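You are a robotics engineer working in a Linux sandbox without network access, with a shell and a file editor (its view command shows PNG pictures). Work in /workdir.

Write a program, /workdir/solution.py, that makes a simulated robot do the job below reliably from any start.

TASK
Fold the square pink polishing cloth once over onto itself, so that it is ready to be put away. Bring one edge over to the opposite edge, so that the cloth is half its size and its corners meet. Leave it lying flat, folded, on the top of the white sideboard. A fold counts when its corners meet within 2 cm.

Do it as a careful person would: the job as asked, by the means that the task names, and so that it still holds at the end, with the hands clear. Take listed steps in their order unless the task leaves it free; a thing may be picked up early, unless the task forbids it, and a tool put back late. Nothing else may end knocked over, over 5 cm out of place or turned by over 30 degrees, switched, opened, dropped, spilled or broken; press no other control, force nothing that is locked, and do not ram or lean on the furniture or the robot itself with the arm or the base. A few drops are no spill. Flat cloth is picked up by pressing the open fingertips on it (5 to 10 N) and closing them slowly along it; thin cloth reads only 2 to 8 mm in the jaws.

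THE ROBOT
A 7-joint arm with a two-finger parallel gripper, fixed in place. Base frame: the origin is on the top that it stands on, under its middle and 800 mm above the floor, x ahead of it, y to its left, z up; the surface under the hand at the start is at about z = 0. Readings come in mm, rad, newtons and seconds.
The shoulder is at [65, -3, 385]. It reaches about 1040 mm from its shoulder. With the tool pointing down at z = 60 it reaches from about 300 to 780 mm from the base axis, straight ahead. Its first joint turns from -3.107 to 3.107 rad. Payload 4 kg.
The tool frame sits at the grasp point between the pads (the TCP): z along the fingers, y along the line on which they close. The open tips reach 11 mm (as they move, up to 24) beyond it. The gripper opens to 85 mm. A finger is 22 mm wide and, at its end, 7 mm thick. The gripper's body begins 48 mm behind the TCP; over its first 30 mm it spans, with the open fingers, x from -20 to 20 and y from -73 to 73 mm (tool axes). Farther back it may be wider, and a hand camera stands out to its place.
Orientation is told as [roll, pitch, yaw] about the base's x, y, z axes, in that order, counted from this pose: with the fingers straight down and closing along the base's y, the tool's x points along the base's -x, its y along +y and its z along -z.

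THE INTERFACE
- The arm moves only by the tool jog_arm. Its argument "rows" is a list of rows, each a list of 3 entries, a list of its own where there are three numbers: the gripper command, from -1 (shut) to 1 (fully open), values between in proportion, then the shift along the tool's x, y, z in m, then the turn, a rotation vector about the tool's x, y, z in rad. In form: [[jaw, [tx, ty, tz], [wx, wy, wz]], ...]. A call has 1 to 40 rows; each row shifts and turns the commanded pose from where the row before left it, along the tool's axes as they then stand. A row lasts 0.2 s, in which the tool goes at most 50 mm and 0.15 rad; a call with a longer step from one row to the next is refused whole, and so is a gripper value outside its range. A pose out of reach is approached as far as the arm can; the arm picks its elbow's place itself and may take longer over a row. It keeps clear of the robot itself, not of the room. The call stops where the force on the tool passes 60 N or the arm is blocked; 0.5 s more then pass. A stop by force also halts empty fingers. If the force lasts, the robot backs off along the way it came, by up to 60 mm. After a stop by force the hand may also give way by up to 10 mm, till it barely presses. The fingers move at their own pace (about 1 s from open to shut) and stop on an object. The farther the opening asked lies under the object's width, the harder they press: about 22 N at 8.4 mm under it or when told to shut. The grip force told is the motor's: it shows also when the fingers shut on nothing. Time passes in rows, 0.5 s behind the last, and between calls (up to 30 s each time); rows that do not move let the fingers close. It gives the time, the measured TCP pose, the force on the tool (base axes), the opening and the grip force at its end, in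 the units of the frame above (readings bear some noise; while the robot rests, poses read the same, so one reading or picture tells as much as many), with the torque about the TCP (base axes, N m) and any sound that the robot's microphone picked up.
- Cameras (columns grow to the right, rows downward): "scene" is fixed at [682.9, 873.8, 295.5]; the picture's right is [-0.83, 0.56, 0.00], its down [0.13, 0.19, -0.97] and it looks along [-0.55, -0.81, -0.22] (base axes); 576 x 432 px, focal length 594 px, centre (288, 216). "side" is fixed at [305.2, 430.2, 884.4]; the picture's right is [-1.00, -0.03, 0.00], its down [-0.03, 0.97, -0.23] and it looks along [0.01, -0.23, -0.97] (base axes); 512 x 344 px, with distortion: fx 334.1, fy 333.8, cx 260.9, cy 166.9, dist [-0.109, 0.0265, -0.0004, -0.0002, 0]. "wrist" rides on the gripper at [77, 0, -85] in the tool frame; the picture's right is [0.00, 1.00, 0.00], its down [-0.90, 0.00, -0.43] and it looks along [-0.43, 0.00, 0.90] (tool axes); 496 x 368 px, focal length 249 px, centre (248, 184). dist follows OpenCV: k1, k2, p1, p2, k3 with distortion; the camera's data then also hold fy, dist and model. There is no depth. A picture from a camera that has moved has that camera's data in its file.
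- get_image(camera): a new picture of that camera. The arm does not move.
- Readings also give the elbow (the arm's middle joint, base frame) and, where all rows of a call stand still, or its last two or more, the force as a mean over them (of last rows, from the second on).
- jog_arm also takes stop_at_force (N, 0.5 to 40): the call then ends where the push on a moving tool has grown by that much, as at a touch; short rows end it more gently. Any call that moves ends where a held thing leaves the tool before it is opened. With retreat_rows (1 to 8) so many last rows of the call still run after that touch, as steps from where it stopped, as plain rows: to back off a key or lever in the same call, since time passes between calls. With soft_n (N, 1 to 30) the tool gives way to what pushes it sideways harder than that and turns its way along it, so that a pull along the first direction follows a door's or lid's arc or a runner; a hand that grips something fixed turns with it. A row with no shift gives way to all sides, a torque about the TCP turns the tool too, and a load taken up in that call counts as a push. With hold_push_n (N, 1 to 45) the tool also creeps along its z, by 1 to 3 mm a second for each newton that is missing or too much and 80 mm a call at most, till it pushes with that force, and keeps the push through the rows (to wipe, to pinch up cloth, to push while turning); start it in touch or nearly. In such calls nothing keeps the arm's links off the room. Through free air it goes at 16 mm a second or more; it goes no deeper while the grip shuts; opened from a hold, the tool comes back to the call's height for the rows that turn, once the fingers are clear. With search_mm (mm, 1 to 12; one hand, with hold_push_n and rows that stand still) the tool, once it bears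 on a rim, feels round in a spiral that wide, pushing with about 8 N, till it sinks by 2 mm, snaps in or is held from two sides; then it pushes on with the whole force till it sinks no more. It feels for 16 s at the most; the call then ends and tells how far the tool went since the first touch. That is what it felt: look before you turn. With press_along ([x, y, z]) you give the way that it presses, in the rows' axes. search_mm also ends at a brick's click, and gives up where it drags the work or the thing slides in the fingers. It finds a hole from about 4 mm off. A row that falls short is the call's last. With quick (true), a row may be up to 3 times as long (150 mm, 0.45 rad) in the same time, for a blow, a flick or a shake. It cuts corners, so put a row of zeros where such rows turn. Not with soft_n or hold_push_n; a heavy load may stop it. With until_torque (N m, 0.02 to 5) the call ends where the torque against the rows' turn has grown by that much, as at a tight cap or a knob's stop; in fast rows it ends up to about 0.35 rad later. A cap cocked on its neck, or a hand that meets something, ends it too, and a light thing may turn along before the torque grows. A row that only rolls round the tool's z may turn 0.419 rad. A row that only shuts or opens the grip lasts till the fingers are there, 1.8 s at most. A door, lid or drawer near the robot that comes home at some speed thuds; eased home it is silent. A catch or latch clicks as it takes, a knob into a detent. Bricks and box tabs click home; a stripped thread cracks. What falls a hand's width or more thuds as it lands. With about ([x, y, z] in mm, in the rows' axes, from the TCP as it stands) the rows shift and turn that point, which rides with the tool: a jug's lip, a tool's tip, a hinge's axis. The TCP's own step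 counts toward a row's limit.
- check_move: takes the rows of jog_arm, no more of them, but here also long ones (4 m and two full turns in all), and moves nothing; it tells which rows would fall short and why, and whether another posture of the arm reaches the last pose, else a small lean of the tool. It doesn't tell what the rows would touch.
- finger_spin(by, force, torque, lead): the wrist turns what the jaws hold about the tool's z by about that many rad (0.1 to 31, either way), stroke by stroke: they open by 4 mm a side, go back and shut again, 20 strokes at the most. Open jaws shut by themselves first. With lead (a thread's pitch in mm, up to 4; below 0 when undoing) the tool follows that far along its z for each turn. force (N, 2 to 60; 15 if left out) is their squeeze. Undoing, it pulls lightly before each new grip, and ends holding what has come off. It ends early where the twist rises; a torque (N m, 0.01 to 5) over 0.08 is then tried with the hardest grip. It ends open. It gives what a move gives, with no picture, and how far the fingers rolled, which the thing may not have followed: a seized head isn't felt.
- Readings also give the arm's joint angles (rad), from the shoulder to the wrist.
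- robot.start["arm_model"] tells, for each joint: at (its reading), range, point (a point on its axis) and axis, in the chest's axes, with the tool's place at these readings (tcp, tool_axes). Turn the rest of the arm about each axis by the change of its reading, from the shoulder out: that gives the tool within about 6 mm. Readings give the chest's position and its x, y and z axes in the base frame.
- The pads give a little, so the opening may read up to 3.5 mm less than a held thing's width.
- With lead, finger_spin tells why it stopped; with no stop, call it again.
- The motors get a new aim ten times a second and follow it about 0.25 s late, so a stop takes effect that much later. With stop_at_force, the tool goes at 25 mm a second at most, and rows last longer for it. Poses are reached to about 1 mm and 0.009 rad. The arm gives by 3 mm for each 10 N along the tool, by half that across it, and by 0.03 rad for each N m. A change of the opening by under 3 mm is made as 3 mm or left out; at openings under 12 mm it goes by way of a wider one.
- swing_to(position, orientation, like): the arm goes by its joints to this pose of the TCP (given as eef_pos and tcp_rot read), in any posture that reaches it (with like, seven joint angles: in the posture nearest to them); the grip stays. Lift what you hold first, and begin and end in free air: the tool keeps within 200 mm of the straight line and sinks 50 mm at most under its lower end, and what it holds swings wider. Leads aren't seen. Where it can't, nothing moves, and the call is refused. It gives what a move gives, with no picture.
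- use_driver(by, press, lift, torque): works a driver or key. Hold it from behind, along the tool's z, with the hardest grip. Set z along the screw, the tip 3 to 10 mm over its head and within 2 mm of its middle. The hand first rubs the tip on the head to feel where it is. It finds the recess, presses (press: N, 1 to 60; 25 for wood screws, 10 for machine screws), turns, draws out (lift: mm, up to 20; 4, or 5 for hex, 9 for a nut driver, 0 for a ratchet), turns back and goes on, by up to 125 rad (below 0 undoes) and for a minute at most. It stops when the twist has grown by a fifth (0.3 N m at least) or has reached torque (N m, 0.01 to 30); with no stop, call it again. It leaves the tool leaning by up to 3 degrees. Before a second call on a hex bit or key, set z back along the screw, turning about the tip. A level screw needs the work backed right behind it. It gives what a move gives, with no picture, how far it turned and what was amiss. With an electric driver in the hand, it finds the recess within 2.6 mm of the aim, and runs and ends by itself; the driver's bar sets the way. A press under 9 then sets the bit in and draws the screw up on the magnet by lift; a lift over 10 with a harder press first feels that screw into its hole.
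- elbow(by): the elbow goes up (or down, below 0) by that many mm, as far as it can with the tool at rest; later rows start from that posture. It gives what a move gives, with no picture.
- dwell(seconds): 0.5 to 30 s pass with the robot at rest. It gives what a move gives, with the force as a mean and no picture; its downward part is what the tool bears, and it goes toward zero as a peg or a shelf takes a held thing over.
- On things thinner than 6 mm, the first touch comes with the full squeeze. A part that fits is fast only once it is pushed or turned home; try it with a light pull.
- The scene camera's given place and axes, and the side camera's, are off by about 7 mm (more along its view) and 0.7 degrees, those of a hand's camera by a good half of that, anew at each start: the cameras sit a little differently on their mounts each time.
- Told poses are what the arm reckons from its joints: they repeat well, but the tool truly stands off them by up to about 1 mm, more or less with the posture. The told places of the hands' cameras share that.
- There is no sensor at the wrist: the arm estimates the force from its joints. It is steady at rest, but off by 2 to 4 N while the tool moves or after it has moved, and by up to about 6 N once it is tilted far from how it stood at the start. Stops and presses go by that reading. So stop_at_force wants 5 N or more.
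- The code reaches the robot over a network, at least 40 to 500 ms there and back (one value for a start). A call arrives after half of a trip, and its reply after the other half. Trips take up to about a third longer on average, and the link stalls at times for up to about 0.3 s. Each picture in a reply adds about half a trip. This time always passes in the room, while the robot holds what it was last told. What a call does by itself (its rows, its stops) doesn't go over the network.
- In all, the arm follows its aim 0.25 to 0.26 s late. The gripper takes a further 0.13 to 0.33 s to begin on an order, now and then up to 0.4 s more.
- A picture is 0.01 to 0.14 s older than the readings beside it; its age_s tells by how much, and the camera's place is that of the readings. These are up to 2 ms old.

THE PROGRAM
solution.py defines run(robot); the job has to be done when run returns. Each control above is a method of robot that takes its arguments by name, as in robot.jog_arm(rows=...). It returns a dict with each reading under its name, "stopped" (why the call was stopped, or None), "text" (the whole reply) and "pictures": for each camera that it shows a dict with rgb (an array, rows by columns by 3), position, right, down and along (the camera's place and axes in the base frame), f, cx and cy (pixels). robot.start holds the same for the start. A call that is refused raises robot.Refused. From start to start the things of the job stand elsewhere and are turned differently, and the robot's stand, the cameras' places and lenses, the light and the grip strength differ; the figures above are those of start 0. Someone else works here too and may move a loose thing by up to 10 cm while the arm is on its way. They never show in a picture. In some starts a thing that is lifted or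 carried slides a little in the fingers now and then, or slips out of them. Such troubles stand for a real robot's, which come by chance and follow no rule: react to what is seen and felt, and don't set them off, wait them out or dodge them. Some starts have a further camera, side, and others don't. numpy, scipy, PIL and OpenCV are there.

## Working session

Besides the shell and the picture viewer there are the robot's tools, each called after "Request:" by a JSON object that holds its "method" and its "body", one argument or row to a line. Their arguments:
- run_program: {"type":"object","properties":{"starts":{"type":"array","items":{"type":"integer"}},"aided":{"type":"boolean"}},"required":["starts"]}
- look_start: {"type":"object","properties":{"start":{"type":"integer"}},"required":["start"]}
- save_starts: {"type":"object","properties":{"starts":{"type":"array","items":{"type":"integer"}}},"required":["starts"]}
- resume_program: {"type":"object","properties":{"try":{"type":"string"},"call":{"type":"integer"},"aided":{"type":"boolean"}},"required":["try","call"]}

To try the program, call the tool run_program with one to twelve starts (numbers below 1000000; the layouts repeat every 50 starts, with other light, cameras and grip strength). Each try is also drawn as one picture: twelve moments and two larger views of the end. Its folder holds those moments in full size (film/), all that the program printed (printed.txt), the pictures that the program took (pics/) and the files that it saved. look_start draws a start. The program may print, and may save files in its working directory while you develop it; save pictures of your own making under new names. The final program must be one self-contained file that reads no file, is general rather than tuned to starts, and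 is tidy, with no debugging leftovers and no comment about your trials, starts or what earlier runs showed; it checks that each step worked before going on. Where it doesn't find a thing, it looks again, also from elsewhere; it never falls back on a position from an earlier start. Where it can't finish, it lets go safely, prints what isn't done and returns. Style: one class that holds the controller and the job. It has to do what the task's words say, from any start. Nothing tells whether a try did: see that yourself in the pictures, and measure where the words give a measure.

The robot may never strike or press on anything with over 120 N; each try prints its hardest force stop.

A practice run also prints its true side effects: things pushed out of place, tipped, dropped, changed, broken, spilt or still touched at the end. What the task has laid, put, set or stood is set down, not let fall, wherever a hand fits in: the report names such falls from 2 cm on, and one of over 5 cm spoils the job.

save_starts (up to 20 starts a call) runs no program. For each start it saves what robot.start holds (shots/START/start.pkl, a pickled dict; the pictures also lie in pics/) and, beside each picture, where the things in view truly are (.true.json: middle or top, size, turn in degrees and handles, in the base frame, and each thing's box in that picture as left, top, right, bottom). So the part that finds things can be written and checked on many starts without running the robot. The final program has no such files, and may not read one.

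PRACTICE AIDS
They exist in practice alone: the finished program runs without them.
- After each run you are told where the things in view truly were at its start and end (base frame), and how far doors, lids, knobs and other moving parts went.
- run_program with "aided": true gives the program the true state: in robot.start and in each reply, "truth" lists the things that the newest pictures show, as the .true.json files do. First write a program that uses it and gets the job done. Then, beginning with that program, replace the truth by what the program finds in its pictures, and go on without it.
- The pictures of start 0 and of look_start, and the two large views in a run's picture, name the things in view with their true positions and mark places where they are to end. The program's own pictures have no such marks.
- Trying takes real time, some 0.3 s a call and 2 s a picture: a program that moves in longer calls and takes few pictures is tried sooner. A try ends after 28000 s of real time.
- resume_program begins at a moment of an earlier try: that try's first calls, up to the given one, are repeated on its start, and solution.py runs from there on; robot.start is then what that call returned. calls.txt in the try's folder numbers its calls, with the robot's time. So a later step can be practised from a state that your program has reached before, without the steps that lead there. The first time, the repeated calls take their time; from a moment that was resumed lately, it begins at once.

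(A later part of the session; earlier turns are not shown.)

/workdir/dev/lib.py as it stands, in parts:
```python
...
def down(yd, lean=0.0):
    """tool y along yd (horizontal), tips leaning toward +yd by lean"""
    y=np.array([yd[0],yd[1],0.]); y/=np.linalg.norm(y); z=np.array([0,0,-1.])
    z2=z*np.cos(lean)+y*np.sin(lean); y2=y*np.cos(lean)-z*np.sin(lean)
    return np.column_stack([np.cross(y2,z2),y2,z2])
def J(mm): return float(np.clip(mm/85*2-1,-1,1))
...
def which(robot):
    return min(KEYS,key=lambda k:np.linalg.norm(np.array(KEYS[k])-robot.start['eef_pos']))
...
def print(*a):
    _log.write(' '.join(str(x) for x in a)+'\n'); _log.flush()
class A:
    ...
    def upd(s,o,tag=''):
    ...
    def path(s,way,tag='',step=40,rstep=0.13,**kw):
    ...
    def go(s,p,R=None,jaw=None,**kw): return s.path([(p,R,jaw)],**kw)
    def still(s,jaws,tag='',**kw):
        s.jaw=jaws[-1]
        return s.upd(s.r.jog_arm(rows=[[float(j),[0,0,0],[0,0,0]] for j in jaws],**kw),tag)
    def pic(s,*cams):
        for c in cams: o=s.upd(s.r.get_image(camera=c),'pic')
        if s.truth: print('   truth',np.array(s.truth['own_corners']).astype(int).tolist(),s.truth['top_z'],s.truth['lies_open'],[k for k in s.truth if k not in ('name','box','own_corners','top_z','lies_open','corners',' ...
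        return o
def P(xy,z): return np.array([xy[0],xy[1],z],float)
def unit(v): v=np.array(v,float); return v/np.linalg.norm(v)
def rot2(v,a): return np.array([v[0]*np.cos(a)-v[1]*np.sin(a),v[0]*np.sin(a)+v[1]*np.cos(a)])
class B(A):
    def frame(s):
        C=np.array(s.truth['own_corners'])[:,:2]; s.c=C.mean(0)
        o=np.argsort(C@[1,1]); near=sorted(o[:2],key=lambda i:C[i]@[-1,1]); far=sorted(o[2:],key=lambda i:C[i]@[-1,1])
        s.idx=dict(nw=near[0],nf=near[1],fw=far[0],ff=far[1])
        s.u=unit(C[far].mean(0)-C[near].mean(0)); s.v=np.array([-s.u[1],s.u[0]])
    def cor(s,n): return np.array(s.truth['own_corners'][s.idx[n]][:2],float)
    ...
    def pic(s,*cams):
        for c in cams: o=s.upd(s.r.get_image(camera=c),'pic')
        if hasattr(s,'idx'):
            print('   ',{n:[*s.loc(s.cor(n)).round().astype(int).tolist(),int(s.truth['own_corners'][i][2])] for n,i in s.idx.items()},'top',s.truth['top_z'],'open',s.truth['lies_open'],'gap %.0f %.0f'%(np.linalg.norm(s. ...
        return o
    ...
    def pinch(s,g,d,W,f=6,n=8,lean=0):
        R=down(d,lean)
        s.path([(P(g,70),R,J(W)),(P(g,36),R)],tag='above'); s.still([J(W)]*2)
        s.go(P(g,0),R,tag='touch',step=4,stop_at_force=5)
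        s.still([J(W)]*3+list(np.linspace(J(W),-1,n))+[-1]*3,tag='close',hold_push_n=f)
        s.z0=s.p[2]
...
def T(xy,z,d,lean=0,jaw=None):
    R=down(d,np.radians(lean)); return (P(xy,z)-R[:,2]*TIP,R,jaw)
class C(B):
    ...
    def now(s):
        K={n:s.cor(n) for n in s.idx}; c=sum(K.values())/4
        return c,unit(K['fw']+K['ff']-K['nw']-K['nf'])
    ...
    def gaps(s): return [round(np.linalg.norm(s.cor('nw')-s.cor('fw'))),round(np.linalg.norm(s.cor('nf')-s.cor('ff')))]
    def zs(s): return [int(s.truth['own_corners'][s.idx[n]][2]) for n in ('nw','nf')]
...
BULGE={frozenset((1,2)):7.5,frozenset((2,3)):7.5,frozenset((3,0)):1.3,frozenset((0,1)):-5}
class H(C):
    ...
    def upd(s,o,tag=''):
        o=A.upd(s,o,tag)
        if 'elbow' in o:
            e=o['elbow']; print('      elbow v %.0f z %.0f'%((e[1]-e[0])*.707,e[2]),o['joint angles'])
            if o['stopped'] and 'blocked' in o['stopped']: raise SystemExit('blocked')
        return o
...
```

View /workdir/pics/m.png

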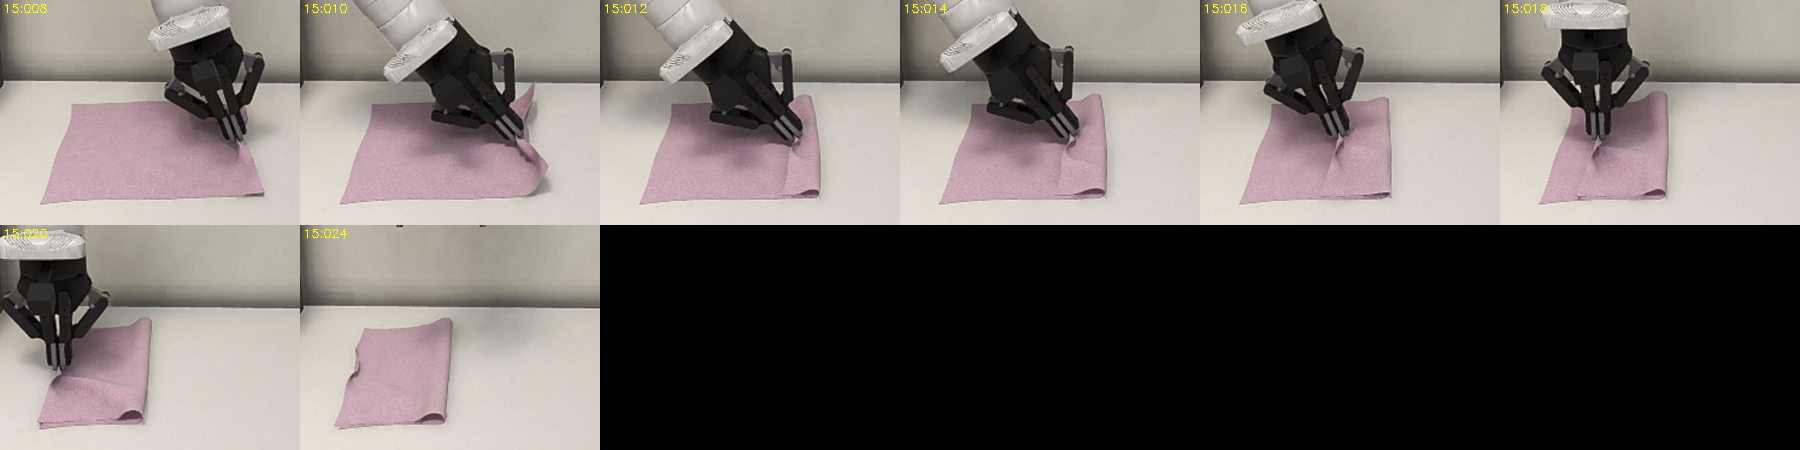

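```bash
cd /workdir; cat > dev/e10.py <<'EOF'
class K(H):
    def setup(s,edge=(1,2),hu=480,dv=45):
        s.frame(); s.u=unit([1,1]); s.v=unit([-1,1]); s.home=s.u*hu+s.v*(s.c@s.v+dv); s.c=s.home
        q1=np.arctan2(s.home[1],s.home[0]); yaw=-np.pi/4
        s.upd(s.r.swing_to(position=[*map(float,s.home),200.],orientation=[0,0,yaw],like=[q1,0.6,0,1.75,0,0.8,np.pi+yaw-q1]),'swing')
        nf,nw=edge; s.idx=dict(nf=nf,nw=nw,fw=(nw+1)%4,ff=(nw+2)%4); s.bulge=BULGE[frozenset(edge)]
        s.pic('wrist'); s.drag()
    def drag(s,force=False):
        for _ in range(4):
            c,u=s.now(); err=np.arctan2(u[0]*s.u[1]-u[1]*s.u[0],u@s.u)
            if np.linalg.norm(c-s.home)<25 and abs(err)<0.15 and not force: return
            force=False; err=np.clip(err,-1.6,1.6); d0=rot2(s.u,-max(err,0)); d1=rot2(d0,err)
            s.path([(P(s.p,max(70,s.p[2])),None),(P(c,70),down(d0),J(70)),(P(c,27),None)]); s.go(P(c,0),step=4,stop_at_force=5)
            e=s.home
            s.path([(P(e,s.p[2]),down(d1))],step=10,rstep=0.08,tag='drag',hold_push_n=5); s.go(P(e,100)); s.pic('wrist')
    def grab(s,bite,extra=8,off=0,yaw=0,**kw):
        c,u=s.now(); W=bite+extra; v=rot2(u,np.pi/2)
        m0=(s.cor('nf')+s.cor('nw'))/2-s.bulge*u; g=m0+u*(bite-W/2)+v*off
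        s.pinch(g,rot2(u,np.radians(yaw)),W,**kw); return g,u
VAR={0:(22,0),1:(22,8),2:(22,-8),3:(22,18),4:(20,0),5:(24,0),6:(20,8),7:(24,8),8:(22,0),9:(22,-18),10:(20,-8),11:(24,-8)}
def run(robot):
    a=K(robot); k=which(robot); a.setup(); bite,off=VAR[k]
    g,u=a.grab(bite,off=off,n=8); w=a.last['width']
    a.path([T(g+u*x,h,u,l) for x,h,l in [(8,12,-20),(30,14,-40)]],step=8,tag='c'); a.pic('scene'); G0=a.gaps(); Z0=a.zs()
    a.path([T(g+u*x,h,u,l) for x,h,l in [(55,14,-40),(85,16,-35)]],step=8,tag='c'); a.pic('scene'); G1=a.gaps(); Z1=a.zs()
    a.path([T(g+u*x,h,u,l) for x,h,l in [(125,16,-20),(175,14,0),(215,6,0)]],step=8,tag='c')
    a.still([J(30)]*3); a.go(P(a.p,90)); a.go(P(a.home+a.u*50+a.v*60,200),jaw=1); a.pic('wrist')
    print('RES',k,'bite',bite,'off',off,'w',w,G0,Z0,G1,Z1,'end',a.gaps(),a.truth['top_z'],a.truth['lies_open'])
EOF
cat dev/lib.py dev/e10.py > solution.py
```

```text
(no output)
```

Request:
{"method": "run_program", "body": {
  "starts": [0,1,2,3,4,5,6,7,8,9,10,11],
  "aided": true
}}

```text
start 0: the program ran to its end; ended at 33 s after 20 calls; force stops 0; side effects: none; picture: runs/012_start0/film.png
truly, at the start (base frame, mm): polishing cloth middle [403.0, 273.0, 1.0], its own corners [[396.0, 448.0, 1.0], [233.0, 274.0, 1.0], [408.0, 107.0, 1.0], [571.0, 282.0, 1.0]], 100% lying open; sideboard top top [370.0, 266.0, 0.0], turned -135.0 degrees; top sideboard drawer middle [324.0, 313.0, -170.0], slid to 0.0 (shut 0.0, open 308.0)
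truly, at the end (base frame, mm): polishing cloth middle [407.0, 341.0, 3.0], its own corners [[361.0, 471.0, 1.0], [360.0, 467.0, 3.0], [529.0, 302.0, 4.0], [530.0, 299.0, 1.0]], 50% lying open; sideboard top top [370.0, 266.0, 0.0], turned -135.0 degrees; second right findings cabinet drawer middle [664.0, 403.0, 175.0], slid to 0.0 (shut 0.0, open 125.0); top right findings cabinet drawer middle [664.0, 403.0, 248.0], slid to 0.0 (shut 0.0, open 125.0); third right findings cabinet drawer middle [664.0, 403.0, 102.0], slid to 0.0 (shut 0.0, open 125.0); bottom right findings cabinet drawer middle [664.0, 403.0, 29.0], slid to 0.0 (shut 0.0, open 125.0); top sideboard drawer middle [324.0, 313.0, -170.0], slid to 0.0 (shut 0.0, open 308.0); second third findings cabinet drawer middle [733.0, 472.0, 175.0], slid to 0.0 (shut 0.0, open 125.0); top third findings cabinet drawer middle [733.0, 472.0, 248.0], slid to 0.0 (shut 0.0, open 125.0); third third findings cabinet drawer middle [733.0, 472.0, 102.0], slid to 0.0 (shut 0.0, open 125.0); bottom third findings cabinet drawer middle [733.0, 472.0, 29.0], slid to 0.0 (shut 0.0, open 125.0)
truly, parts that move: top sideboard drawer slides from 0 (shut) to 308 (open) mm: 0 at the start, 0 to 0 on the way, 0 at the end; second right findings cabinet drawer slides from 0 (shut) to 125 (open) mm: 0 at the start, 0 to 0 on the way, 0 at the end; top right findings cabinet drawer slides from 0 (shut) to 125 (open) mm: 0 at the start, 0 to 0 on the way, 0 at the end; third right findings cabinet drawer slides from 0 (shut) to 125 (open) mm: 0 at the start, 0 to 0 on the way, 0 at the end; bottom right findings cabinet drawer slides from 0 (shut) to 125 (open) mm: 0 at the start, 0 to 0 on the way, 0 at the end; second third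 findings cabinet drawer slides from 0 (shut) to 125 (open) mm: 0 at the start, 0 to 0 on the way, 0 at the end; top third findings cabinet drawer slides from 0 (shut) to 125 (open) mm: 0 at the start, 0 to 0 on the way, 0 at the end; third third findings cabinet drawer slides from 0 (shut) to 125 (open) mm: 0 at the start, 0 to 0 on the way, 0 at the end

start 1: the program ran to its end; ended at 34 s after 20 calls; force stops 0; side effects: none; picture: runs/012_start1/film.png
truly, at the start (base frame, mm): polishing cloth middle [474.0, 344.0, 1.0], its own corners [[467.0, 519.0, 1.0], [304.0, 345.0, 1.0], [479.0, 178.0, 1.0], [642.0, 352.0, 1.0]], 100% lying open; sideboard top top [441.0, 337.0, 0.0], turned -135.0 degrees; top sideboard drawer middle [394.0, 383.0, -170.0], slid to 0.0 (shut 0.0, open 308.0); second right findings cabinet drawer middle [735.0, 474.0, 175.0], slid to 0.0 (shut 0.0, open 125.0); top right findings cabinet drawer middle [735.0, 474.0, 248.0], slid to 0.0 (shut 0.0, open 125.0); third right findings cabinet drawer middle [735.0, 474.0, 102.0], slid to 0.0 (shut 0.0, open 125.0)
truly, at the end (base frame, mm): polishing cloth middle [407.0, 344.0, 3.0], its own corners [[359.0, 474.0, 1.0], [362.0, 471.0, 3.0], [531.0, 306.0, 3.0], [529.0, 303.0, 1.0]], 50% lying open; sideboard top top [441.0, 337.0, 0.0], turned -135.0 degrees; top sideboard drawer middle [394.0, 383.0, -170.0], slid to 0.0 (shut 0.0, open 308.0); second right findings cabinet drawer middle [735.0, 474.0, 175.0], slid to 0.0 (shut 0.0, open 125.0); top right findings cabinet drawer middle [735.0, 474.0, 248.0], slid to 0.0 (shut 0.0, open 125.0); third right findings cabinet drawer middle [735.0, 474.0, 102.0], slid to 0.0 (shut 0.0, open 125.0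); bottom right findings cabinet drawer middle [735.0, 474.0, 29.0], slid to 0.0 (shut 0.0, open 125.0)
truly, parts that move: top sideboard drawer slides from 0 (shut) to 308 (open) mm: 0 at the start, 0 to 0 on the way, 0 at the end; second right findings cabinet drawer slides from 0 (shut) to 125 (open) mm: 0 at the start, 0 to 0 on the way, 0 at the end; top right findings cabinet drawer slides from 0 (shut) to 125 (open) mm: 0 at the start, 0 to 0 on the way, 0 at the end; third right findings cabinet drawer slides from 0 (shut) to 125 (open) mm: 0 at the start, 0 to 0 on the way, 0 at the end; bottom right findings cabinet drawer slides from 0 (shut) to 125 (open) mm: 0 at the start, 0 to 0 on the way, 0 at the end; bottom third findings cabinet drawer slides from 0 (shut) to 125 (open) mm: 0 at the start, 0 to 0 on the way, 0 at the end; third third findings cabinet drawer slides from 0 (shut) to 125 (open) mm: 0 at the start, 0 to 0 on the way, 0 at the end; second third findings cabinet drawer slides from 0 (shut) to 125 (open) mm: 0 at the start, 0 to 0 on the way, 0 at the end

start 2: the program ran to its end; ended at 33 s after 20 calls; force stops 0; side effects: none; picture: runs/012_start2/film.png
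truly, at the start (base frame, mm): polishing cloth middle [474.0, 344.0, 1.0], its own corners [[467.0, 519.0, 1.0], [304.0, 345.0, 1.0], [479.0, 178.0, 1.0], [642.0, 352.0, 1.0]], 100% lying open; sideboard top top [441.0, 337.0, 0.0], turned -135.0 degrees; top sideboard drawer middle [394.0, 383.0, -170.0], slid to 0.0 (shut 0.0, open 308.0)
truly, at the end (base frame, mm): polishing cloth middle [407.0, 340.0, 3.0], its own corners [[361.0, 470.0, 1.0], [353.0, 461.0, 3.0], [530.0, 303.0, 4.0], [531.0, 298.0, 1.0]], 51% lying open; sideboard top top [441.0, 337.0, 0.0], turned -135.0 degrees; top sideboard drawer middle [394.0, 383.0, -170.0], slid to 0.0 (shut 0.0, open 308.0); second right findings cabinet drawer middle [735.0, 474.0, 175.0], slid to 0.0 (shut 0.0, open 125.0); top right findings cabinet drawer middle [735.0, 474.0, 248.0], slid to 0.0 (shut 0.0, open 125.0); third right findings cabinet drawer middle [735.0, 474.0, 102.0], slid to 0.0 (shut 0.0, open 125.0); bottom right findings cabinet drawer middle [735.0, 474.0, 29.0], slid to 0.0 (shut 0.0, open 125.0)
truly, parts that move: top sideboard drawer slides from 0 (shut) to 308 (open) mm: 0 at the start, 0 to 0 on the way, 0 at the end; second right findings cabinet drawer slides from 0 (shut) to 125 (open) mm: 0 at the start, 0 to 0 on the way, 0 at the end; top right findings cabinet drawer slides from 0 (shut) to 125 (open) mm: 0 at the start, 0 to 0 on the way, 0 at the end; third right findings cabinet drawer slides from 0 (shut) to 125 (open) mm: 0 at the start, 0 to 0 on the way, 0 at the end; bottom right findings cabinet drawer slides from 0 (shut) to 125 (open) mm: 0 at the start, 0 to 0 on the way, 0 at the end

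start 3: the program ran to its end; ended at 38 s after 20 calls; force stops 0; side effects: none; picture: runs/012_start3/film.png
truly, at the start (base frame, mm): polishing cloth middle [403.0, 344.0, 1.0], its own corners [[396.0, 519.0, 1.0], [233.0, 345.0, 1.0], [408.0, 178.0, 1.0], [571.0, 352.0, 1.0]], 100% lying open; sideboard top top [371.0, 337.0, 0.0], turned -135.0 degrees
truly, at the end (base frame, mm): polishing cloth middle [371.0, 380.0, 3.0], its own corners [[324.0, 510.0, 1.0], [331.0, 506.0, 2.0], [494.0, 338.0, 4.0], [493.0, 337.0, 1.0]], 51% lying open; sideboard top top [371.0, 337.0, 0.0], turned -135.0 degrees; second right findings cabinet drawer middle [664.0, 473.0, 175.0], slid to 0.0 (shut 0.0, open 125.0); top right findings cabinet drawer middle [664.0, 473.0, 248.0], slid to 0.0 (shut 0.0, open 125.0); third right findings cabinet drawer middle [664.0, 473.0, 102.0], slid to 0.0 (shut 0.0, open 125.0); top sideboard drawer middle [324.0, 383.0, -170.0], slid to 0.0 (shut 0.0, open 308.0); bottom right findings cabinet drawer middle [664.0, 473.0, 29.0], slid to 0.0 (shut 0.0, open 125.0); second third findings cabinet drawer middle [733.0, 542.0, 175.0], slid to 0.0 (shut 0.0, open 125.0); top third findings cabinet drawer middle [733.0, 542.0, 248.0], slid to 0.0 (shut 0.0, open 125.0); third third findings cabinet drawer middle [733.0, 542.0, 102.0], slid to 0.0 (shut 0.0, open 125.0)
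truly, parts that move: second right findings cabinet drawer slides from 0 (shut) to 125 (open) mm: 0 at the start, 0 to 0 on the way, 0 at the end; top right findings cabinet drawer slides from 0 (shut) to 125 (open) mm: 0 at the start, 0 to 0 on the way, 0 at the end; third right findings cabinet drawer slides from 0 (shut) to 125 (open) mm: 0 at the start, 0 to 0 on the way, 0 at the end; top sideboard drawer slides from 0 (shut) to 308 (open) mm: 0 at the start, 0 to 0 on the way, 0 at the end; bottom right findings cabinet drawer slides from 0 (shut) to 125 (open) mm: 0 at the start, 0 to 0 on the way, 0 at the end; second third findings cabinet drawer slides from 0 (shut) to 125 (open) mm: 0 at the start, 0 to 0 on the way, 0 at the end; top third findings cabinet drawer slides from 0 (shut) to 125 (open) mm: 0 at the start, 0 to 0 on the way, 0 at the end; bottom third findings cabinet drawer slides from 0 (shut) to 125 (open) mm: 0 at the start, 0 to 0 on the way, 0 at the end

start 4: the program ran to its end; ended at 41 s after 20 calls; force stops 0; side effects: none; picture: runs/012_start4/film.png
truly, at the start (base frame, mm): polishing cloth middle [439.0, 309.0, 1.0], its own corners [[431.0, 484.0, 1.0], [268.0, 309.0, 1.0], [443.0, 143.0, 1.0], [606.0, 317.0, 1.0]], 100% lying open; sideboard top top [406.0, 301.0, 0.0], turned -135.0 degrees
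truly, at the end (base frame, mm): polishing cloth middle [408.0, 343.0, 3.0], its own corners [[362.0, 473.0, 1.0], [360.0, 469.0, 3.0], [530.0, 305.0, 4.0], [531.0, 301.0, 1.0]], 51% lying open; sideboard top top [406.0, 301.0, 0.0], turned -135.0 degrees; second right findings cabinet drawer middle [700.0, 438.0, 175.0], slid to 0.0 (shut 0.0, open 125.0); top right findings cabinet drawer middle [700.0, 438.0, 248.0], slid to 0.0 (shut 0.0, open 125.0); third right findings cabinet drawer middle [700.0, 438.0, 102.0], slid to 0.0 (shut 0.0, open 125.0); top sideboard drawer middle [359.0, 348.0, -170.0], slid to 0.0 (shut 0.0, open 308.0); bottom right findings cabinet drawer middle [700.0, 438.0, 29.0], slid to 0.0 (shut 0.0, open 125.0); second third findings cabinet drawer middle [768.0, 507.0, 175.0], slid to 0.0 (shut 0.0, open 125.0); top third findings cabinet drawer middle [768.0, 507.0, 248.0], slid to 0.0 (shut 0.0, open 125.0); third third findings cabinet drawer middle [768.0, 507.0, 102.0], slid to 0.0 (shut 0.0, open 125.0)
truly, parts that move: second right findings cabinet drawer slides from 0 (shut) to 125 (open) mm: 0 at the start, 0 to 0 on the way, 0 at the end; top right findings cabinet drawer slides from 0 (shut) to 125 (open) mm: 0 at the start, 0 to 0 on the way, 0 at the end; third right findings cabinet drawer slides from 0 (shut) to 125 (open) mm: 0 at the start, 0 to 0 on the way, 0 at the end; top sideboard drawer slides from 0 (shut) to 308 (open) mm: 0 at the start, 0 to 0 on the way, 0 at the end; bottom right findings cabinet drawer slides from 0 (shut) to 125 (open) mm: 0 at the start, 0 to 0 on the way, 0 at the end; second third findings cabinet drawer slides from 0 (shut) to 125 (open) mm: 0 at the start, 0 to 0 on the way, 0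 at the end; top third findings cabinet drawer slides from 0 (shut) to 125 (open) mm: 0 at the start, 0 to 0 on the way, 0 at the end; bottom third findings cabinet drawer slides from 0 (shut) to 125 (open) mm: 0 at the start, 0 to 0 on the way, 0 at the end

start 5: the program ran to its end; ended at 39 s after 20 calls; force stops 0; side effects: none; picture: runs/012_start5/film.png
truly, at the start (base frame, mm): polishing cloth middle [439.0, 379.0, 1.0], its own corners [[432.0, 554.0, 1.0], [268.0, 380.0, 1.0], [443.0, 213.0, 1.0], [606.0, 388.0, 1.0]], 100% lying open; sideboard top top [406.0, 372.0, 0.0], turned -135.0 degrees; top sideboard drawer middle [359.0, 419.0, -170.0], slid to 0.0 (shut 0.0, open 308.0)
truly, at the end (base frame, mm): polishing cloth middle [373.0, 379.0, 3.0], its own corners [[327.0, 509.0, 1.0], [327.0, 506.0, 3.0], [497.0, 342.0, 4.0], [496.0, 335.0, 1.0]], 51% lying open; sideboard top top [406.0, 372.0, 0.0], turned -135.0 degrees; second right findings cabinet drawer middle [700.0, 509.0, 175.0], slid to 0.0 (shut 0.0, open 125.0); top right findings cabinet drawer middle [700.0, 509.0, 248.0], slid to 0.0 (shut 0.0, open 125.0); third right findings cabinet drawer middle [700.0, 509.0, 102.0], slid to 0.0 (shut 0.0, open 125.0); bottom right findings cabinet drawer middle [700.0, 509.0, 29.0], slid to 0.0 (shut 0.0, open 125.0)
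truly, parts that move: top sideboard drawer slides from 0 (shut) to 308 (open) mm: 0 at the start, 0 to 0 on the way, 0 at the end; second right findings cabinet drawer slides from 0 (shut) to 125 (open) mm: 0 at the start, 0 to 0 on the way, 0 at the end; top right findings cabinet drawer slides from 0 (shut) to 125 (open) mm: 0 at the start, 0 to 0 on the way, 0 at the end; third right findings cabinet drawer slides from 0 (shut) to 125 (open) mm: 0 at the start, 0 to 0 on the way, 0 at the end; bottom right findings cabinet drawer slides from 0 (shut) to 125 (open) mm: 0 at the start, 0 to 0 on the way, 0 at the end; bottom third findings cabinet drawer slides from 0 (shut) to 125 (open) mm: 0 at the start, 0 to 0 on the way, 0 at the end; third third findings cabinet drawer slides from 0 (shut) to 125 (open) mm: 0 at the start, 0 to 0 on the way, 0 at the end; second third findings cabinet drawer slides from 0 (shut) to 125 (open) mm: 0 at the start, 0 to 0 on the way, 0 at the end

start 6: the program ran to its end; ended at 38 s after 20 calls; force stops 0; side effects: none; picture: runs/012_start6/film.png
truly, at the start (base frame, mm): polishing cloth middle [439.0, 309.0, 1.0], its own corners [[431.0, 484.0, 1.0], [268.0, 309.0, 1.0], [443.0, 143.0, 1.0], [606.0, 317.0, 1.0]], 100% lying open; sideboard top top [406.0, 301.0, 0.0], turned -135.0 degrees
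truly, at the end (base frame, mm): polishing cloth middle [407.0, 342.0, 3.0], its own corners [[360.0, 473.0, 1.0], [363.0, 469.0, 3.0], [529.0, 301.0, 3.0], [529.0, 300.0, 1.0]], 50% lying open; sideboard top top [406.0, 301.0, 0.0], turned -135.0 degrees; third right findings cabinet drawer middle [700.0, 438.0, 102.0], slid to 0.0 (shut 0.0, open 125.0); top sideboard drawer middle [359.0, 348.0, -170.0], slid to 0.0 (shut 0.0, open 308.0); bottom right findings cabinet drawer middle [700.0, 438.0, 29.0], slid to 0.0 (shut 0.0, open 125.0)
truly, parts that move: top sideboard drawer slides from 0 (shut) to 308 (open) mm: 0 at the start, 0 to 0 on the way, 0 at the end; bottom right findings cabinet drawer slides from 0 (shut) to 125 (open) mm: 0 at the start, 0 to 0 on the way, 0 at the end; third right findings cabinet drawer slides from 0 (shut) to 125 (open) mm: 0 at the start, 0 to 0 on the way, 0 at the end

start 7: the program ran to its end; ended at 35 s after 20 calls; force stops 0; side effects: none; picture: runs/012_start7/film.png
truly, at the start (base frame, mm): polishing cloth middle [439.0, 309.0, 1.0], its own corners [[432.0, 484.0, 1.0], [268.0, 309.0, 1.0], [443.0, 142.0, 1.0], [606.0, 317.0, 1.0]], 100% lying open; sideboard top top [406.0, 301.0, 0.0], turned -135.0 degrees; top sideboard drawer middle [359.0, 348.0, -170.0], slid to 0.0 (shut 0.0, open 308.0)
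truly, at the end (base frame, mm): polishing cloth middle [407.0, 342.0, 3.0], its own corners [[360.0, 473.0, 1.0], [342.0, 380.0, 3.0], [531.0, 304.0, 4.0], [530.0, 301.0, 1.0]], 51% lying open; sideboard top top [406.0, 301.0, 0.0], turned -135.0 degrees; second right findings cabinet drawer middle [700.0, 438.0, 175.0], slid to 0.0 (shut 0.0, open 125.0); top right findings cabinet drawer middle [700.0, 438.0, 248.0], slid to 0.0 (shut 0.0, open 125.0); third right findings cabinet drawer middle [700.0, 438.0, 102.0], slid to 0.0 (shut 0.0, open 125.0); top sideboard drawer middle [359.0, 348.0, -170.0], slid to 0.0 (shut 0.0, open 308.0); bottom right findings cabinet drawer middle [700.0, 438.0, 29.0], slid to 0.0 (shut 0.0, open 125.0); second third findings cabinet drawer middle [768.0, 507.0, 175.0], slid to 0.0 (shut 0.0, open 125.0); top third findings cabinet drawer middle [768.0, 507.0, 248.0], slid to 0.0 (shut 0.0, open 125.0); third third findings cabinet drawer middle [768.0, 507.0, 102.0], slid to 0.0 (shut 0.0, open 125.0)
truly, parts that move: top sideboard drawer slides from 0 (shut) to 308 (open) mm: 0 at the start, 0 to 0 on the way, 0 at the end; second right findings cabinet drawer slides from 0 (shut) to 125 (open) mm: 0 at the start, 0 to 0 on the way, 0 at the end; top right findings cabinet drawer slides from 0 (shut) to 125 (open) mm: 0 at the start, 0 to 0 on the way, 0 at the end; third right findings cabinet drawer slides from 0 (shut) to 125 (open) mm: 0 at the start, 0 to 0 on the way, 0 at the end; bottom right findings cabinet drawer slides from 0 (shut) to 125 (open) mm: 0 at the start, 0 to 0 on the way, 0 at the end; second third findings cabinet drawer slides from 0 (shut) to 125 (open) mm: 0 at the start, 0 to 0 on the way, 0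 at the end; top third findings cabinet drawer slides from 0 (shut) to 125 (open) mm: 0 at the start, 0 to 0 on the way, 0 at the end; bottom third findings cabinet drawer slides from 0 (shut) to 125 (open) mm: 0 at the start, 0 to 0 on the way, 0 at the end

start 8: the program ran to its end; ended at 36 s after 20 calls; force stops 0; side effects: none; picture: runs/012_start8/film.png
truly, at the start (base frame, mm): polishing cloth middle [474.0, 344.0, 1.0], its own corners [[467.0, 519.0, 1.0], [304.0, 345.0, 1.0], [479.0, 178.0, 1.0], [642.0, 352.0, 1.0]], 100% lying open; sideboard top top [441.0, 337.0, 0.0], turned -135.0 degrees; top sideboard drawer middle [394.0, 383.0, -170.0], slid to 0.0 (shut 0.0, open 308.0)
truly, at the end (base frame, mm): polishing cloth middle [406.0, 343.0, 3.0], its own corners [[359.0, 472.0, 1.0], [357.0, 468.0, 3.0], [530.0, 306.0, 4.0], [530.0, 300.0, 1.0]], 50% lying open; sideboard top top [441.0, 337.0, 0.0], turned -135.0 degrees; second right findings cabinet drawer middle [735.0, 474.0, 175.0], slid to 0.0 (shut 0.0, open 125.0); top right findings cabinet drawer middle [735.0, 474.0, 248.0], slid to 0.0 (shut 0.0, open 125.0); third right findings cabinet drawer middle [735.0, 474.0, 102.0], slid to 0.0 (shut 0.0, open 125.0); bottom right findings cabinet drawer middle [735.0, 474.0, 29.0], slid to 0.0 (shut 0.0, open 125.0)
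truly, parts that move: top sideboard drawer slides from 0 (shut) to 308 (open) mm: 0 at the start, 0 to 0 on the way, 0 at the end; second right findings cabinet drawer slides from 0 (shut) to 125 (open) mm: 0 at the start, 0 to 0 on the way, 0 at the end; top right findings cabinet drawer slides from 0 (shut) to 125 (open) mm: 0 at the start, 0 to 0 on the way, 0 at the end; third right findings cabinet drawer slides from 0 (shut) to 125 (open) mm: 0 at the start, 0 to 0 on the way, 0 at the end; bottom right findings cabinet drawer slides from 0 (shut) to 125 (open) mm: 0 at the start, 0 to 0 on the way, 0 at the end; second third findings cabinet drawer slides from 0 (shut) to 125 (open) mm: 0 at the start, 0 to 0 on the way, 0 at the end; top third findings cabinet drawer slides from 0 (shut) to 125 (open) mm: 0 at the start, 0 to 0 on the way, 0 at the end

start 9: the program ran to its end; ended at 34 s after 20 calls; force stops 0; side effects: none; picture: runs/012_start9/film.png
truly, at the start (base frame, mm): polishing cloth middle [474.0, 344.0, 1.0], its own corners [[467.0, 519.0, 1.0], [304.0, 345.0, 1.0], [479.0, 178.0, 1.0], [642.0, 352.0, 1.0]], 100% lying open; sideboard top top [441.0, 337.0, 0.0], turned -135.0 degrees
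truly, at the end (base frame, mm): polishing cloth middle [407.0, 342.0, 3.0], its own corners [[364.0, 474.0, 1.0], [349.0, 459.0, 2.0], [529.0, 304.0, 4.0], [531.0, 299.0, 1.0]], 51% lying open; sideboard top top [441.0, 337.0, 0.0], turned -135.0 degrees; top sideboard drawer middle [394.0, 383.0, -170.0], slid to 0.0 (shut 0.0, open 308.0); second right findings cabinet drawer middle [735.0, 474.0, 175.0], slid to 0.0 (shut 0.0, open 125.0); top right findings cabinet drawer middle [735.0, 474.0, 248.0], slid to 0.0 (shut 0.0, open 125.0); third right findings cabinet drawer middle [735.0, 474.0, 102.0], slid to 0.0 (shut 0.0, open 125.0); bottom right findings cabinet drawer middle [735.0, 474.0, 29.0], slid to 0.0 (shut 0.0, open 125.0)
truly, parts that move: top sideboard drawer slides from 0 (shut) to 308 (open) mm: 0 at the start, 0 to 0 on the way, 0 at the end; second right findings cabinet drawer slides from 0 (shut) to 125 (open) mm: 0 at the start, 0 to 0 on the way, 0 at the end; top right findings cabinet drawer slides from 0 (shut) to 125 (open) mm: 0 at the start, 0 to 0 on the way, 0 at the end; third right findings cabinet drawer slides from 0 (shut) to 125 (open) mm: 0 at the start, 0 to 0 on the way, 0 at the end; bottom right findings cabinet drawer slides from 0 (shut) to 125 (open) mm: 0 at the start, 0 to 0 on the way, 0 at the end; bottom third findings cabinet drawer slides from 0 (shut) to 125 (open) mm: 0 at the start, 0 to 0 on the way, 0 at the end; third third findings cabinet drawer slides from 0 (shut) to 125 (open) mm: 0 at the start, 0 to 0 on the way, 0 at the end; second third findings cabinet drawer slides from 0 (shut) to 125 (open) mm: 0 at the start, 0 to 0 on the way, 0 at the end

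start 10: the program ran to its end; ended at 45 s after 20 calls; force stops 0; side effects: none; picture: runs/012_start10/film.png
truly, at the start (base frame, mm): polishing cloth middle [439.0, 309.0, 1.0], its own corners [[432.0, 484.0, 1.0], [268.0, 309.0, 1.0], [443.0, 142.0, 1.0], [606.0, 317.0, 1.0]], 100% lying open; sideboard top top [406.0, 301.0, 0.0], turned -135.0 degrees
truly, at the end (base frame, mm): polishing cloth middle [407.0, 342.0, 3.0], its own corners [[364.0, 473.0, 1.0], [356.0, 464.0, 3.0], [529.0, 304.0, 4.0], [532.0, 300.0, 1.0]], 51% lying open; sideboard top top [406.0, 301.0, 0.0], turned -135.0 degrees; second right findings cabinet drawer middle [700.0, 438.0, 175.0], slid to 0.0 (shut 0.0, open 125.0); top right findings cabinet drawer middle [700.0, 438.0, 248.0], slid to 0.0 (shut 0.0, open 125.0); third right findings cabinet drawer middle [700.0, 438.0, 102.0], slid to 0.0 (shut 0.0, open 125.0); top sideboard drawer middle [359.0, 348.0, -170.0], slid to 0.0 (shut 0.0, open 308.0); bottom right findings cabinet drawer middle [700.0, 438.0, 29.0], slid to 0.0 (shut 0.0, open 125.0); second third findings cabinet drawer middle [768.0, 507.0, 175.0], slid to 0.0 (shut 0.0, open 125.0); top third findings cabinet drawer middle [768.0, 507.0, 248.0], slid to 0.0 (shut 0.0, open 125.0); third third findings cabinet drawer middle [768.0, 507.0, 102.0], slid to 0.0 (shut 0.0, open 125.0)
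truly, parts that move: second right findings cabinet drawer slides from 0 (shut) to 125 (open) mm: 0 at the start, 0 to 0 on the way, 0 at the end; top right findings cabinet drawer slides from 0 (shut) to 125 (open) mm: 0 at the start, 0 to 0 on the way, 0 at the end; third right findings cabinet drawer slides from 0 (shut) to 125 (open) mm: 0 at the start, 0 to 0 on the way, 0 at the end; top sideboard drawer slides from 0 (shut) to 308 (open) mm: 0 at the start, 0 to 0 on the way, 0 at the end; bottom right findings cabinet drawer slides from 0 (shut) to 125 (open) mm: 0 at the start, 0 to 0 on the way, 0 at the end; second third findings cabinet drawer slides from 0 (shut) to 125 (open) mm: 0 at the start, 0 to 0 on the way, 0 at the end; top third findings cabinet drawer slides from 0 (shut) to 125 (open) mm: 0 at the start, 0 to 0 on the way, 0 at the end; bottom third findings cabinet drawer slides from 0 (shut) to 125 (open) mm: 0 at the start, 0 to 0 on the way, 0 at the end

start 11: the program ran to its end; ended at 39 s after 20 calls; force stops 0; side effects: none; picture: runs/012_start11/film.png
truly, at the start (base frame, mm): polishing cloth middle [403.0, 344.0, 1.0], its own corners [[396.0, 519.0, 1.0], [233.0, 345.0, 1.0], [408.0, 178.0, 1.0], [571.0, 352.0, 1.0]], 100% lying open; sideboard top top [370.0, 337.0, 0.0], turned -135.0 degrees; second right findings cabinet drawer middle [664.0, 474.0, 175.0], slid to 0.0 (shut 0.0, open 125.0); top right findings cabinet drawer middle [664.0, 474.0, 248.0], slid to 0.0 (shut 0.0, open 125.0); third right findings cabinet drawer middle [664.0, 474.0, 102.0], slid to 0.0 (shut 0.0, open 125.0); bottom right findings cabinet drawer middle [664.0, 474.0, 29.0], slid to 0.0 (shut 0.0, open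 125.0); top sideboard drawer middle [324.0, 383.0, -170.0], slid to 0.0 (shut 0.0, open 308.0)
truly, at the end (base frame, mm): polishing cloth middle [370.0, 376.0, 3.0], its own corners [[325.0, 506.0, 1.0], [322.0, 502.0, 3.0], [493.0, 339.0, 4.0], [493.0, 332.0, 1.0]], 51% lying open; sideboard top top [370.0, 337.0, 0.0], turned -135.0 degrees; second right findings cabinet drawer middle [664.0, 474.0, 175.0], slid to 0.0 (shut 0.0, open 125.0); top right findings cabinet drawer middle [664.0, 474.0, 248.0], slid to 0.0 (shut 0.0, open 125.0); third right findings cabinet drawer middle [664.0, 474.0, 102.0], slid to 0.0 (shut 0.0, open 125.0); top sideboard drawer middle [324.0, 383.0, -170.0], slid to 0.0 (shut 0.0, open 308.0); bottom right findings cabinet drawer middle [664.0, 474.0, 29.0], slid to 0.0 (shut 0.0, open 125.0); second third findings cabinet drawer middle [733.0, 542.0, 175.0], slid to 0.0 (shut 0.0, open 125.0); third third findings cabinet drawer middle [733.0, 542.0, 102.0], slid to 0.0 (shut 0.0, open 125.0)
truly, parts that move: second right findings cabinet drawer slides from 0 (shut) to 125 (open) mm: 0 at the start, 0 to 0 on the way, 0 at the end; top right findings cabinet drawer slides from 0 (shut) to 125 (open) mm: 0 at the start, 0 to 0 on the way, 0 at the end; third right findings cabinet drawer slides from 0 (shut) to 125 (open) mm: 0 at the start, 0 to 0 on the way, 0 at the end; bottom right findings cabinet drawer slides from 0 (shut) to 125 (open) mm: 0 at the start, 0 to 0 on the way, 0 at the end; top sideboard drawer slides from 0 (shut) to 308 (open) mm: 0 at the start, 0 to 0 on the way, 0 at the end; second third findings cabinet drawer slides from 0 (shut) to 125 (open) mm: 0 at the start, 0 to 0 on the way, 0 at the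 end; bottom third findings cabinet drawer slides from 0 (shut) to 125 (open) mm: 0 at the start, 0 to 0 on the way, 0 at the end; third third findings cabinet drawer slides from 0 (shut) to 125 (open) mm: 0 at the start, 0 to 0 on the way, 0 at the end
```

```bash
cd /workdir; grep -h RES runs/012*/log.txt | sort -k2 -n
```

```text
RES 0 bite 22 off 0 w 2.0 [224, 224] [37, 36] [129, 121] [2, 2] end [3, 4] 14.0 0.5
RES 1 bite 22 off 8 w 1.4 [229, 220] [31, 38] [126, 124] [2, 2] end [4, 4] 14.0 0.5
RES 2 bite 22 off -8 w 1.6 [224, 226] [36, 33] [123, 128] [2, 2] end [5, 12] 18.0 0.51
RES 3 bite 22 off 18 w 2.4 [236, 214] [15, 42] [129, 121] [2, 1] end [1, 8] 14.0 0.51
RES 4 bite 20 off 0 w 2.2 [224, 223] [35, 35] [127, 124] [2, 2] end [4, 4] 14.0 0.51
RES 5 bite 24 off 0 w 2.0 [231, 227] [25, 32] [125, 123] [2, 2] end [7, 3] 14.0 0.51
RES 6 bite 20 off 8 w 1.6 [230, 222] [30, 36] [125, 124] [2, 2] end [1, 5] 14.0 0.5
RES 7 bite 24 off 8 w 1.6 [231, 238] [27, 1] [125, 214] [2, 1] end [3, 95] 17.0 0.51
RES 8 bite 22 off 0 w 1.6 [224, 224] [37, 35] [128, 122] [2, 2] end [6, 4] 14.0 0.5
RES 9 bite 22 off -18 w 1.6 [224, 226] [34, 32] [125, 126] [2, 2] end [5, 21] 24.0 0.51
RES 10 bite 20 off -8 w 1.9 [222, 227] [37, 31] [127, 128] [2, 2] end [5, 12] 16.0 0.51
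RES 11 bite 24 off -8 w 2.4 [225, 225] [34, 34] [125, 126] [2, 2] end [7, 5] 14.0 0.51
```

```bash
cd /workdir; python3 - <<'EOF'
import cv2,glob,numpy as np
ims=[]
for k in (0,7,9,2,4,11):
    f=sorted(glob.glob(f'runs/012_start{k}/pics/*wrist.png'))[-1]; im=cv2.imread(f); cv2.putText(im,str(k),(5,20),0,0.7,(0,255,255),2); ims.append(im)
cv2.imwrite('pics/m.png',np.vstack([np.hstack(ims[:3]),np.hstack(ims[3:])]))
EOF
```

```text
(no output)
```

View /workdir/pics/m.png

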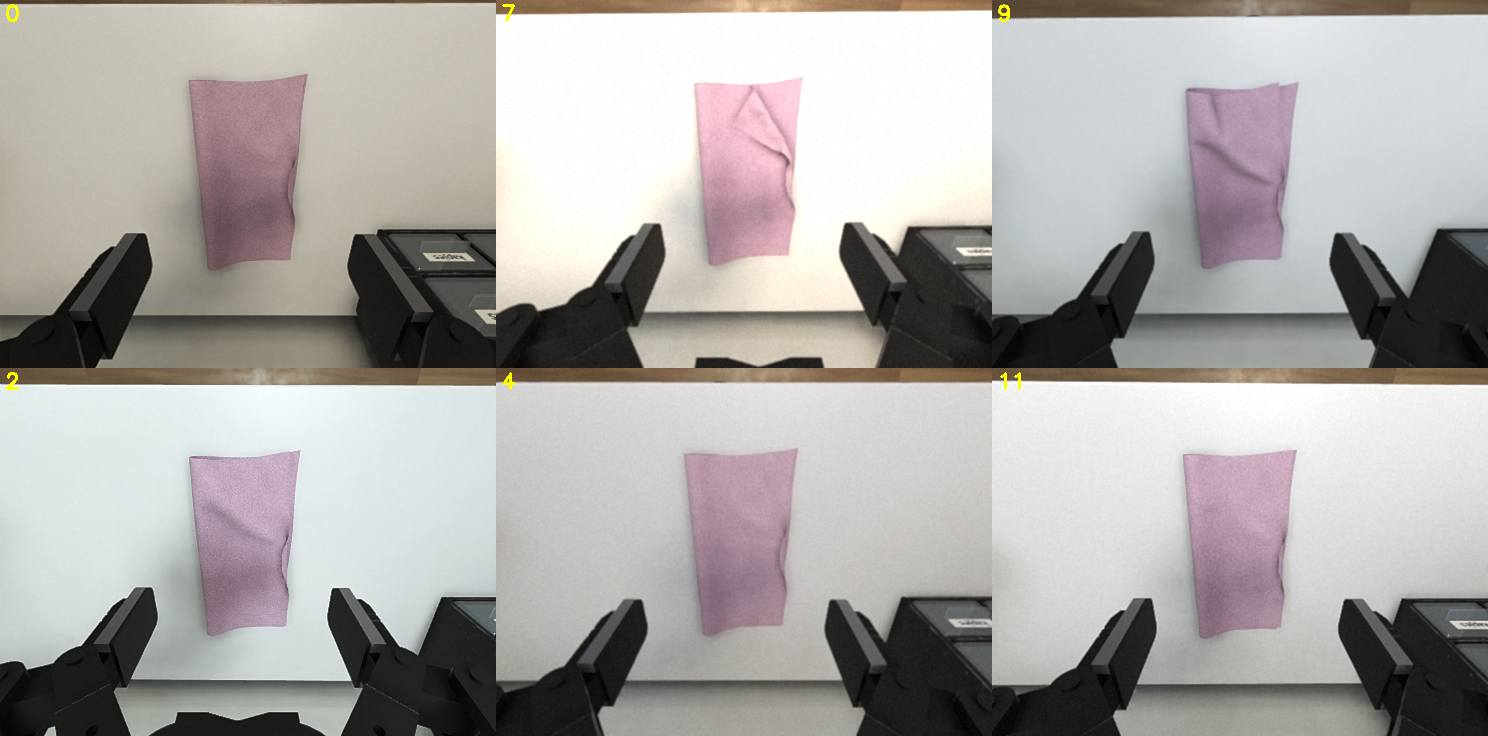

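```bash
cd /workdir; cat runs/012_start7/calls.txt | cut -c1-150 | tail -14; grep -v elbow runs/012_start7/log.txt | cut -c1-200 | tail -22; python3 - <<'EOF'
import pickle,json
for k in range(20):
    s=pickle.load(open(f'/workdir/shots/{k}/start.pkl','rb'))
    print(k,{c:(p['rgb'].shape[:2],round(p['f']),p.get('model'),None if 'dist' not in p else [round(x,3) for x in p['dist'][:2]]) for c,p in s['pictures'].items()})
print(s['pictures']['side'].keys(), s.keys())
EOF
```

```text
7 10.7 s get_image
8 12.5 s jog_arm
9 13.6 s jog_arm
10 15.4 s jog_arm
11 20.1 s jog_arm
12 22.5 s jog_arm
13 22.7 s get_image
14 25.1 s jog_arm
15 25.4 s get_image
16 29.6 s jog_arm
17 31.5 s jog_arm
18 32.6 s jog_arm
19 34.4 s jog_arm
20 34.6 s get_image
start t 0.0 p [362.6, 72.1, 123.4] rot [0.0, 0.0, 0.0] F [0.0, 0.0, 0.0] w 85.1 g 0.0 stop None ['scene', 'wrist', 'side']
swing t 2.9 p [369.6, 309.8, 200.4] rot [0.0, -0.002, -0.779] F [0.4, -0.3, -0.1] w 85.1 g 0.1 stop None []
    {'nf': [-72, 72, 1], 'nw': [-66, -170, 1], 'fw': [173, -161, 1], 'ff': [168, 80, 1]} top 2.0 open 1.0 gap 239 240
 t 5.4 p [437.5, 312.5, 26.4] rot [-0.002, 0.005, -0.794] F [-0.9, -0.2, 0.7] w 70.1 g 0.0 stop None []
 t 6.9 p [437.2, 312.3, 17.2] rot [0.0, 0.003, -0.794] F [0.0, -0.5, 1.3] w 70.1 g 0.4 stop stopped in row 4: the force on the tool changed by as much as was asked; the commanded pose now lies on the 
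drag t 9.1 p [370.2, 309.9, 17.3] rot [0.002, 0.0, -0.819] F [0.1, 0.7, 3.0] w 70.4 g 0.6 stop None []
 t 10.4 p [369.2, 308.1, 98.4] rot [0.004, 0.002, -0.819] F [1.1, 0.6, -0.2] w 70.1 g 0.1 stop None []
    {'nf': [-118, 121, 1], 'nw': [-118, -121, 1], 'fw': [121, -120, 1], 'ff': [121, 122, 1]} top 2.0 open 1.0 gap 239 239
above t 12.5 p [281.0, 231.7, 35.6] rot [-0.002, 0.0, -0.782] F [-1.0, 0.3, 0.6] w 31.7 g 0.0 stop None []
 t 13.6 p [281.2, 231.8, 36.0] rot [-0.002, 0.002, -0.782] F [-0.9, 0.5, 0.4] w 31.7 g 0.0 stop None []
touch t 15.4 p [282.0, 231.8, 24.3] rot [0.0, 0.002, -0.777] F [-0.9, 0.1, 1.6] w 31.7 g 0.2 stop stopped in row 5: the force on the tool changed by as much as was asked; the commanded pose now lies o
close t 20.1 p [281.6, 232.1, 24.9] rot [0.002, -0.005, -0.776] F [-0.6, 0.7, 7.5] w 1.6 g 34.5 stop None []
c t 22.5 p [313.3, 262.9, 30.7] rot [-0.7, 0.0, -0.78] F [-1.8, -1.0, -1.0] w 1.6 g 34.8 stop None []
    {'nf': [-129, 100, 1], 'nw': [-124, -111, 27], 'fw': [107, -118, 1], 'ff': [108, 123, 1]} top 27.0 open 0.93 gap 231 238
c t 25.1 p [350.2, 302.5, 35.3] rot [-0.616, 0.002, -0.778] F [-1.9, -1.4, -1.8] w 1.6 g 34.8 stop None []
    {'nf': [-100, 74, 1], 'nw': [-18, -113, 2], 'fw': [107, -118, 1], 'ff': [109, 123, 1]} top 27.0 open 0.79 gap 125 214
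c t 29.6 p [433.2, 383.8, 30.6] rot [0.0, 0.002, -0.784] F [-1.2, -0.5, 0.7] w 1.6 g 34.7 stop None []
 t 31.5 p [433.2, 383.7, 30.8] rot [0.0, 0.002, -0.784] F [-1.3, -0.1, 0.9] w 29.4 g 0.0 stop None []
 t 32.6 p [432.8, 383.8, 90.5] rot [0.0, 0.002, -0.782] F [-0.6, -0.3, -1.2] w 29.4 g 0.1 stop None []
 t 34.4 p [362.2, 386.7, 200.1] rot [0.005, 0.002, -0.784] F [0.0, 0.4, 0.0] w 84.8 g 0.0 stop None []
    {'nf': [31, 70, 3], 'nw': [110, -118, 4], 'fw': [108, -119, 1], 'ff': [109, 123, 1]} top 17.0 open 0.51 gap 3 95
RES 7 bite 24 off 8 w 1.6 [231, 238] [27, 1] [125, 214] [2, 1] end [3, 95] 17.0 0.51
0 {'scene': ((432, 576), 594, None, None), 'wrist': ((368, 496), 249, None, None), 'side': ((344, 512), 334, 'radial', [np.float64(-0.109), np.float64(0.026)])}
1 {'scene': ((432, 576), 594, None, None), 'wrist': ((368, 496), 249, None, None), 'side': ((344, 512), 307, 'radial', [np.float64(-0.109), np.float64(0.026)])}
2 {'scene': ((432, 576), 594, None, None), 'wrist': ((368, 496), 249, None, None), 'side': ((344, 512), 340, 'radial', [np.float64(-0.109), np.float64(0.026)])}
3 {'scene': ((432, 576), 594, None, None), 'wrist': ((368, 496), 249, None, None), 'side': ((344, 512), 424, 'radial', [np.float64(-0.109), np.float64(0.026)])}
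4 {'scene': ((432, 576), 594, None, None), 'wrist': ((368, 496), 249, None, None), 'side': ((344, 512), 430, 'radial', [np.float64(-0.109), np.float64(0.026)])}
5 {'scene': ((432, 576), 594, None, None), 'wrist': ((368, 496), 249, None, None), 'side': ((344, 512), 426, 'radial', [np.float64(-0.109), np.float64(0.026)])}
6 {'scene': ((432, 576), 594, None, None), 'wrist': ((368, 496), 249, None, None), 'side': ((344, 512), 425, 'radial', [np.float64(-0.109), np.float64(0.026)])}
7 {'scene': ((432, 576), 594, None, None), 'wrist': ((368, 496), 249, None, None), 'side': ((344, 512), 430, 'radial', [np.float64(-0.109), np.float64(0.026)])}
8 {'scene': ((432, 576), 594, None, None), 'wrist': ((368, 496), 249, None, None), 'side': ((344, 512), 328, 'radial', [np.float64(-0.109), np.float64(0.026)])}
9 {'scene': ((432, 576), 594, None, None), 'wrist': ((368, 496), 249, None, None), 'side': ((344, 512), 332, 'radial', [np.float64(-0.109), np.float64(0.026)])}
10 {'scene': ((432, 576), 594, None, None), 'wrist': ((368, 496), 249, None, None), 'side': ((344, 512), 381, 'radial', [np.float64(-0.109), np.float64(0.026)])}
11 {'scene': ((432, 576), 594, None, None), 'wrist': ((368, 496), 249, None, None), 'side': ((344, 512), 398, 'radial', [np.float64(-0.109), np.float64(0.026)])}
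12 {'scene': ((432, 576), 594, None, None), 'wrist': ((368, 496), 249, None, None), 'side': ((344, 512), 351, 'radial', [np.float64(-0.109), np.float64(0.026)])}
13 {'scene': ((432, 576), 594, None, None), 'wrist': ((368, 496), 249, None, None), 'side': ((344, 512), 430, 'radial', [np.float64(-0.109), np.float64(0.026)])}
14 {'scene': ((432, 576), 594, None, None), 'wrist': ((368, 496), 249, None, None), 'side': ((344, 512), 365, 'radial', [np.float64(-0.109), np.float64(0.026)])}
15 {'scene': ((432, 576), 594, None, None), 'wrist': ((368, 496), 249, None, None), 'side': ((344, 512), 430, 'radial', [np.float64(-0.109), np.float64(0.026)])}
16 {'scene': ((432, 576), 594, None, None), 'wrist': ((368, 496), 249, None, None), 'side': ((344, 512), 409, 'radial', [np.float64(-0.109), np.float64(0.026)])}
17 {'scene': ((432, 576), 594, None, None), 'wrist': ((368, 496), 249, None, None), 'side': ((344, 512), 430, 'radial', [np.float64(-0.109), np.float64(0.026)])}
18 {'scene': ((432, 576), 594, None, None), 'wrist': ((368, 496), 249, None, None), 'side': ((344, 512), 430, 'radial', [np.float64(-0.109), np.float64(0.026)])}
19 {'scene': ((432, 576), 594, None, None), 'wrist': ((368, 496), 249, None, None), 'side': ((344, 512), 430, 'radial', [np.float64(-0.109), np.float64(0.026)])}
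dict_keys(['position', 'right', 'down', 'along', 'f', 'cx', 'cy', 'fy', 'dist', 'model', 'age_s', 'rgb']) dict_keys(['stopped', 'text', 'clock', 'eef_pos', 'tcp_rot', 'force', 'ft_torque', 'width', 'grasp_force', 'joint angles', 'elbow', 'chest position', 'chest axes', 'pictures', 'arm_model'])
```

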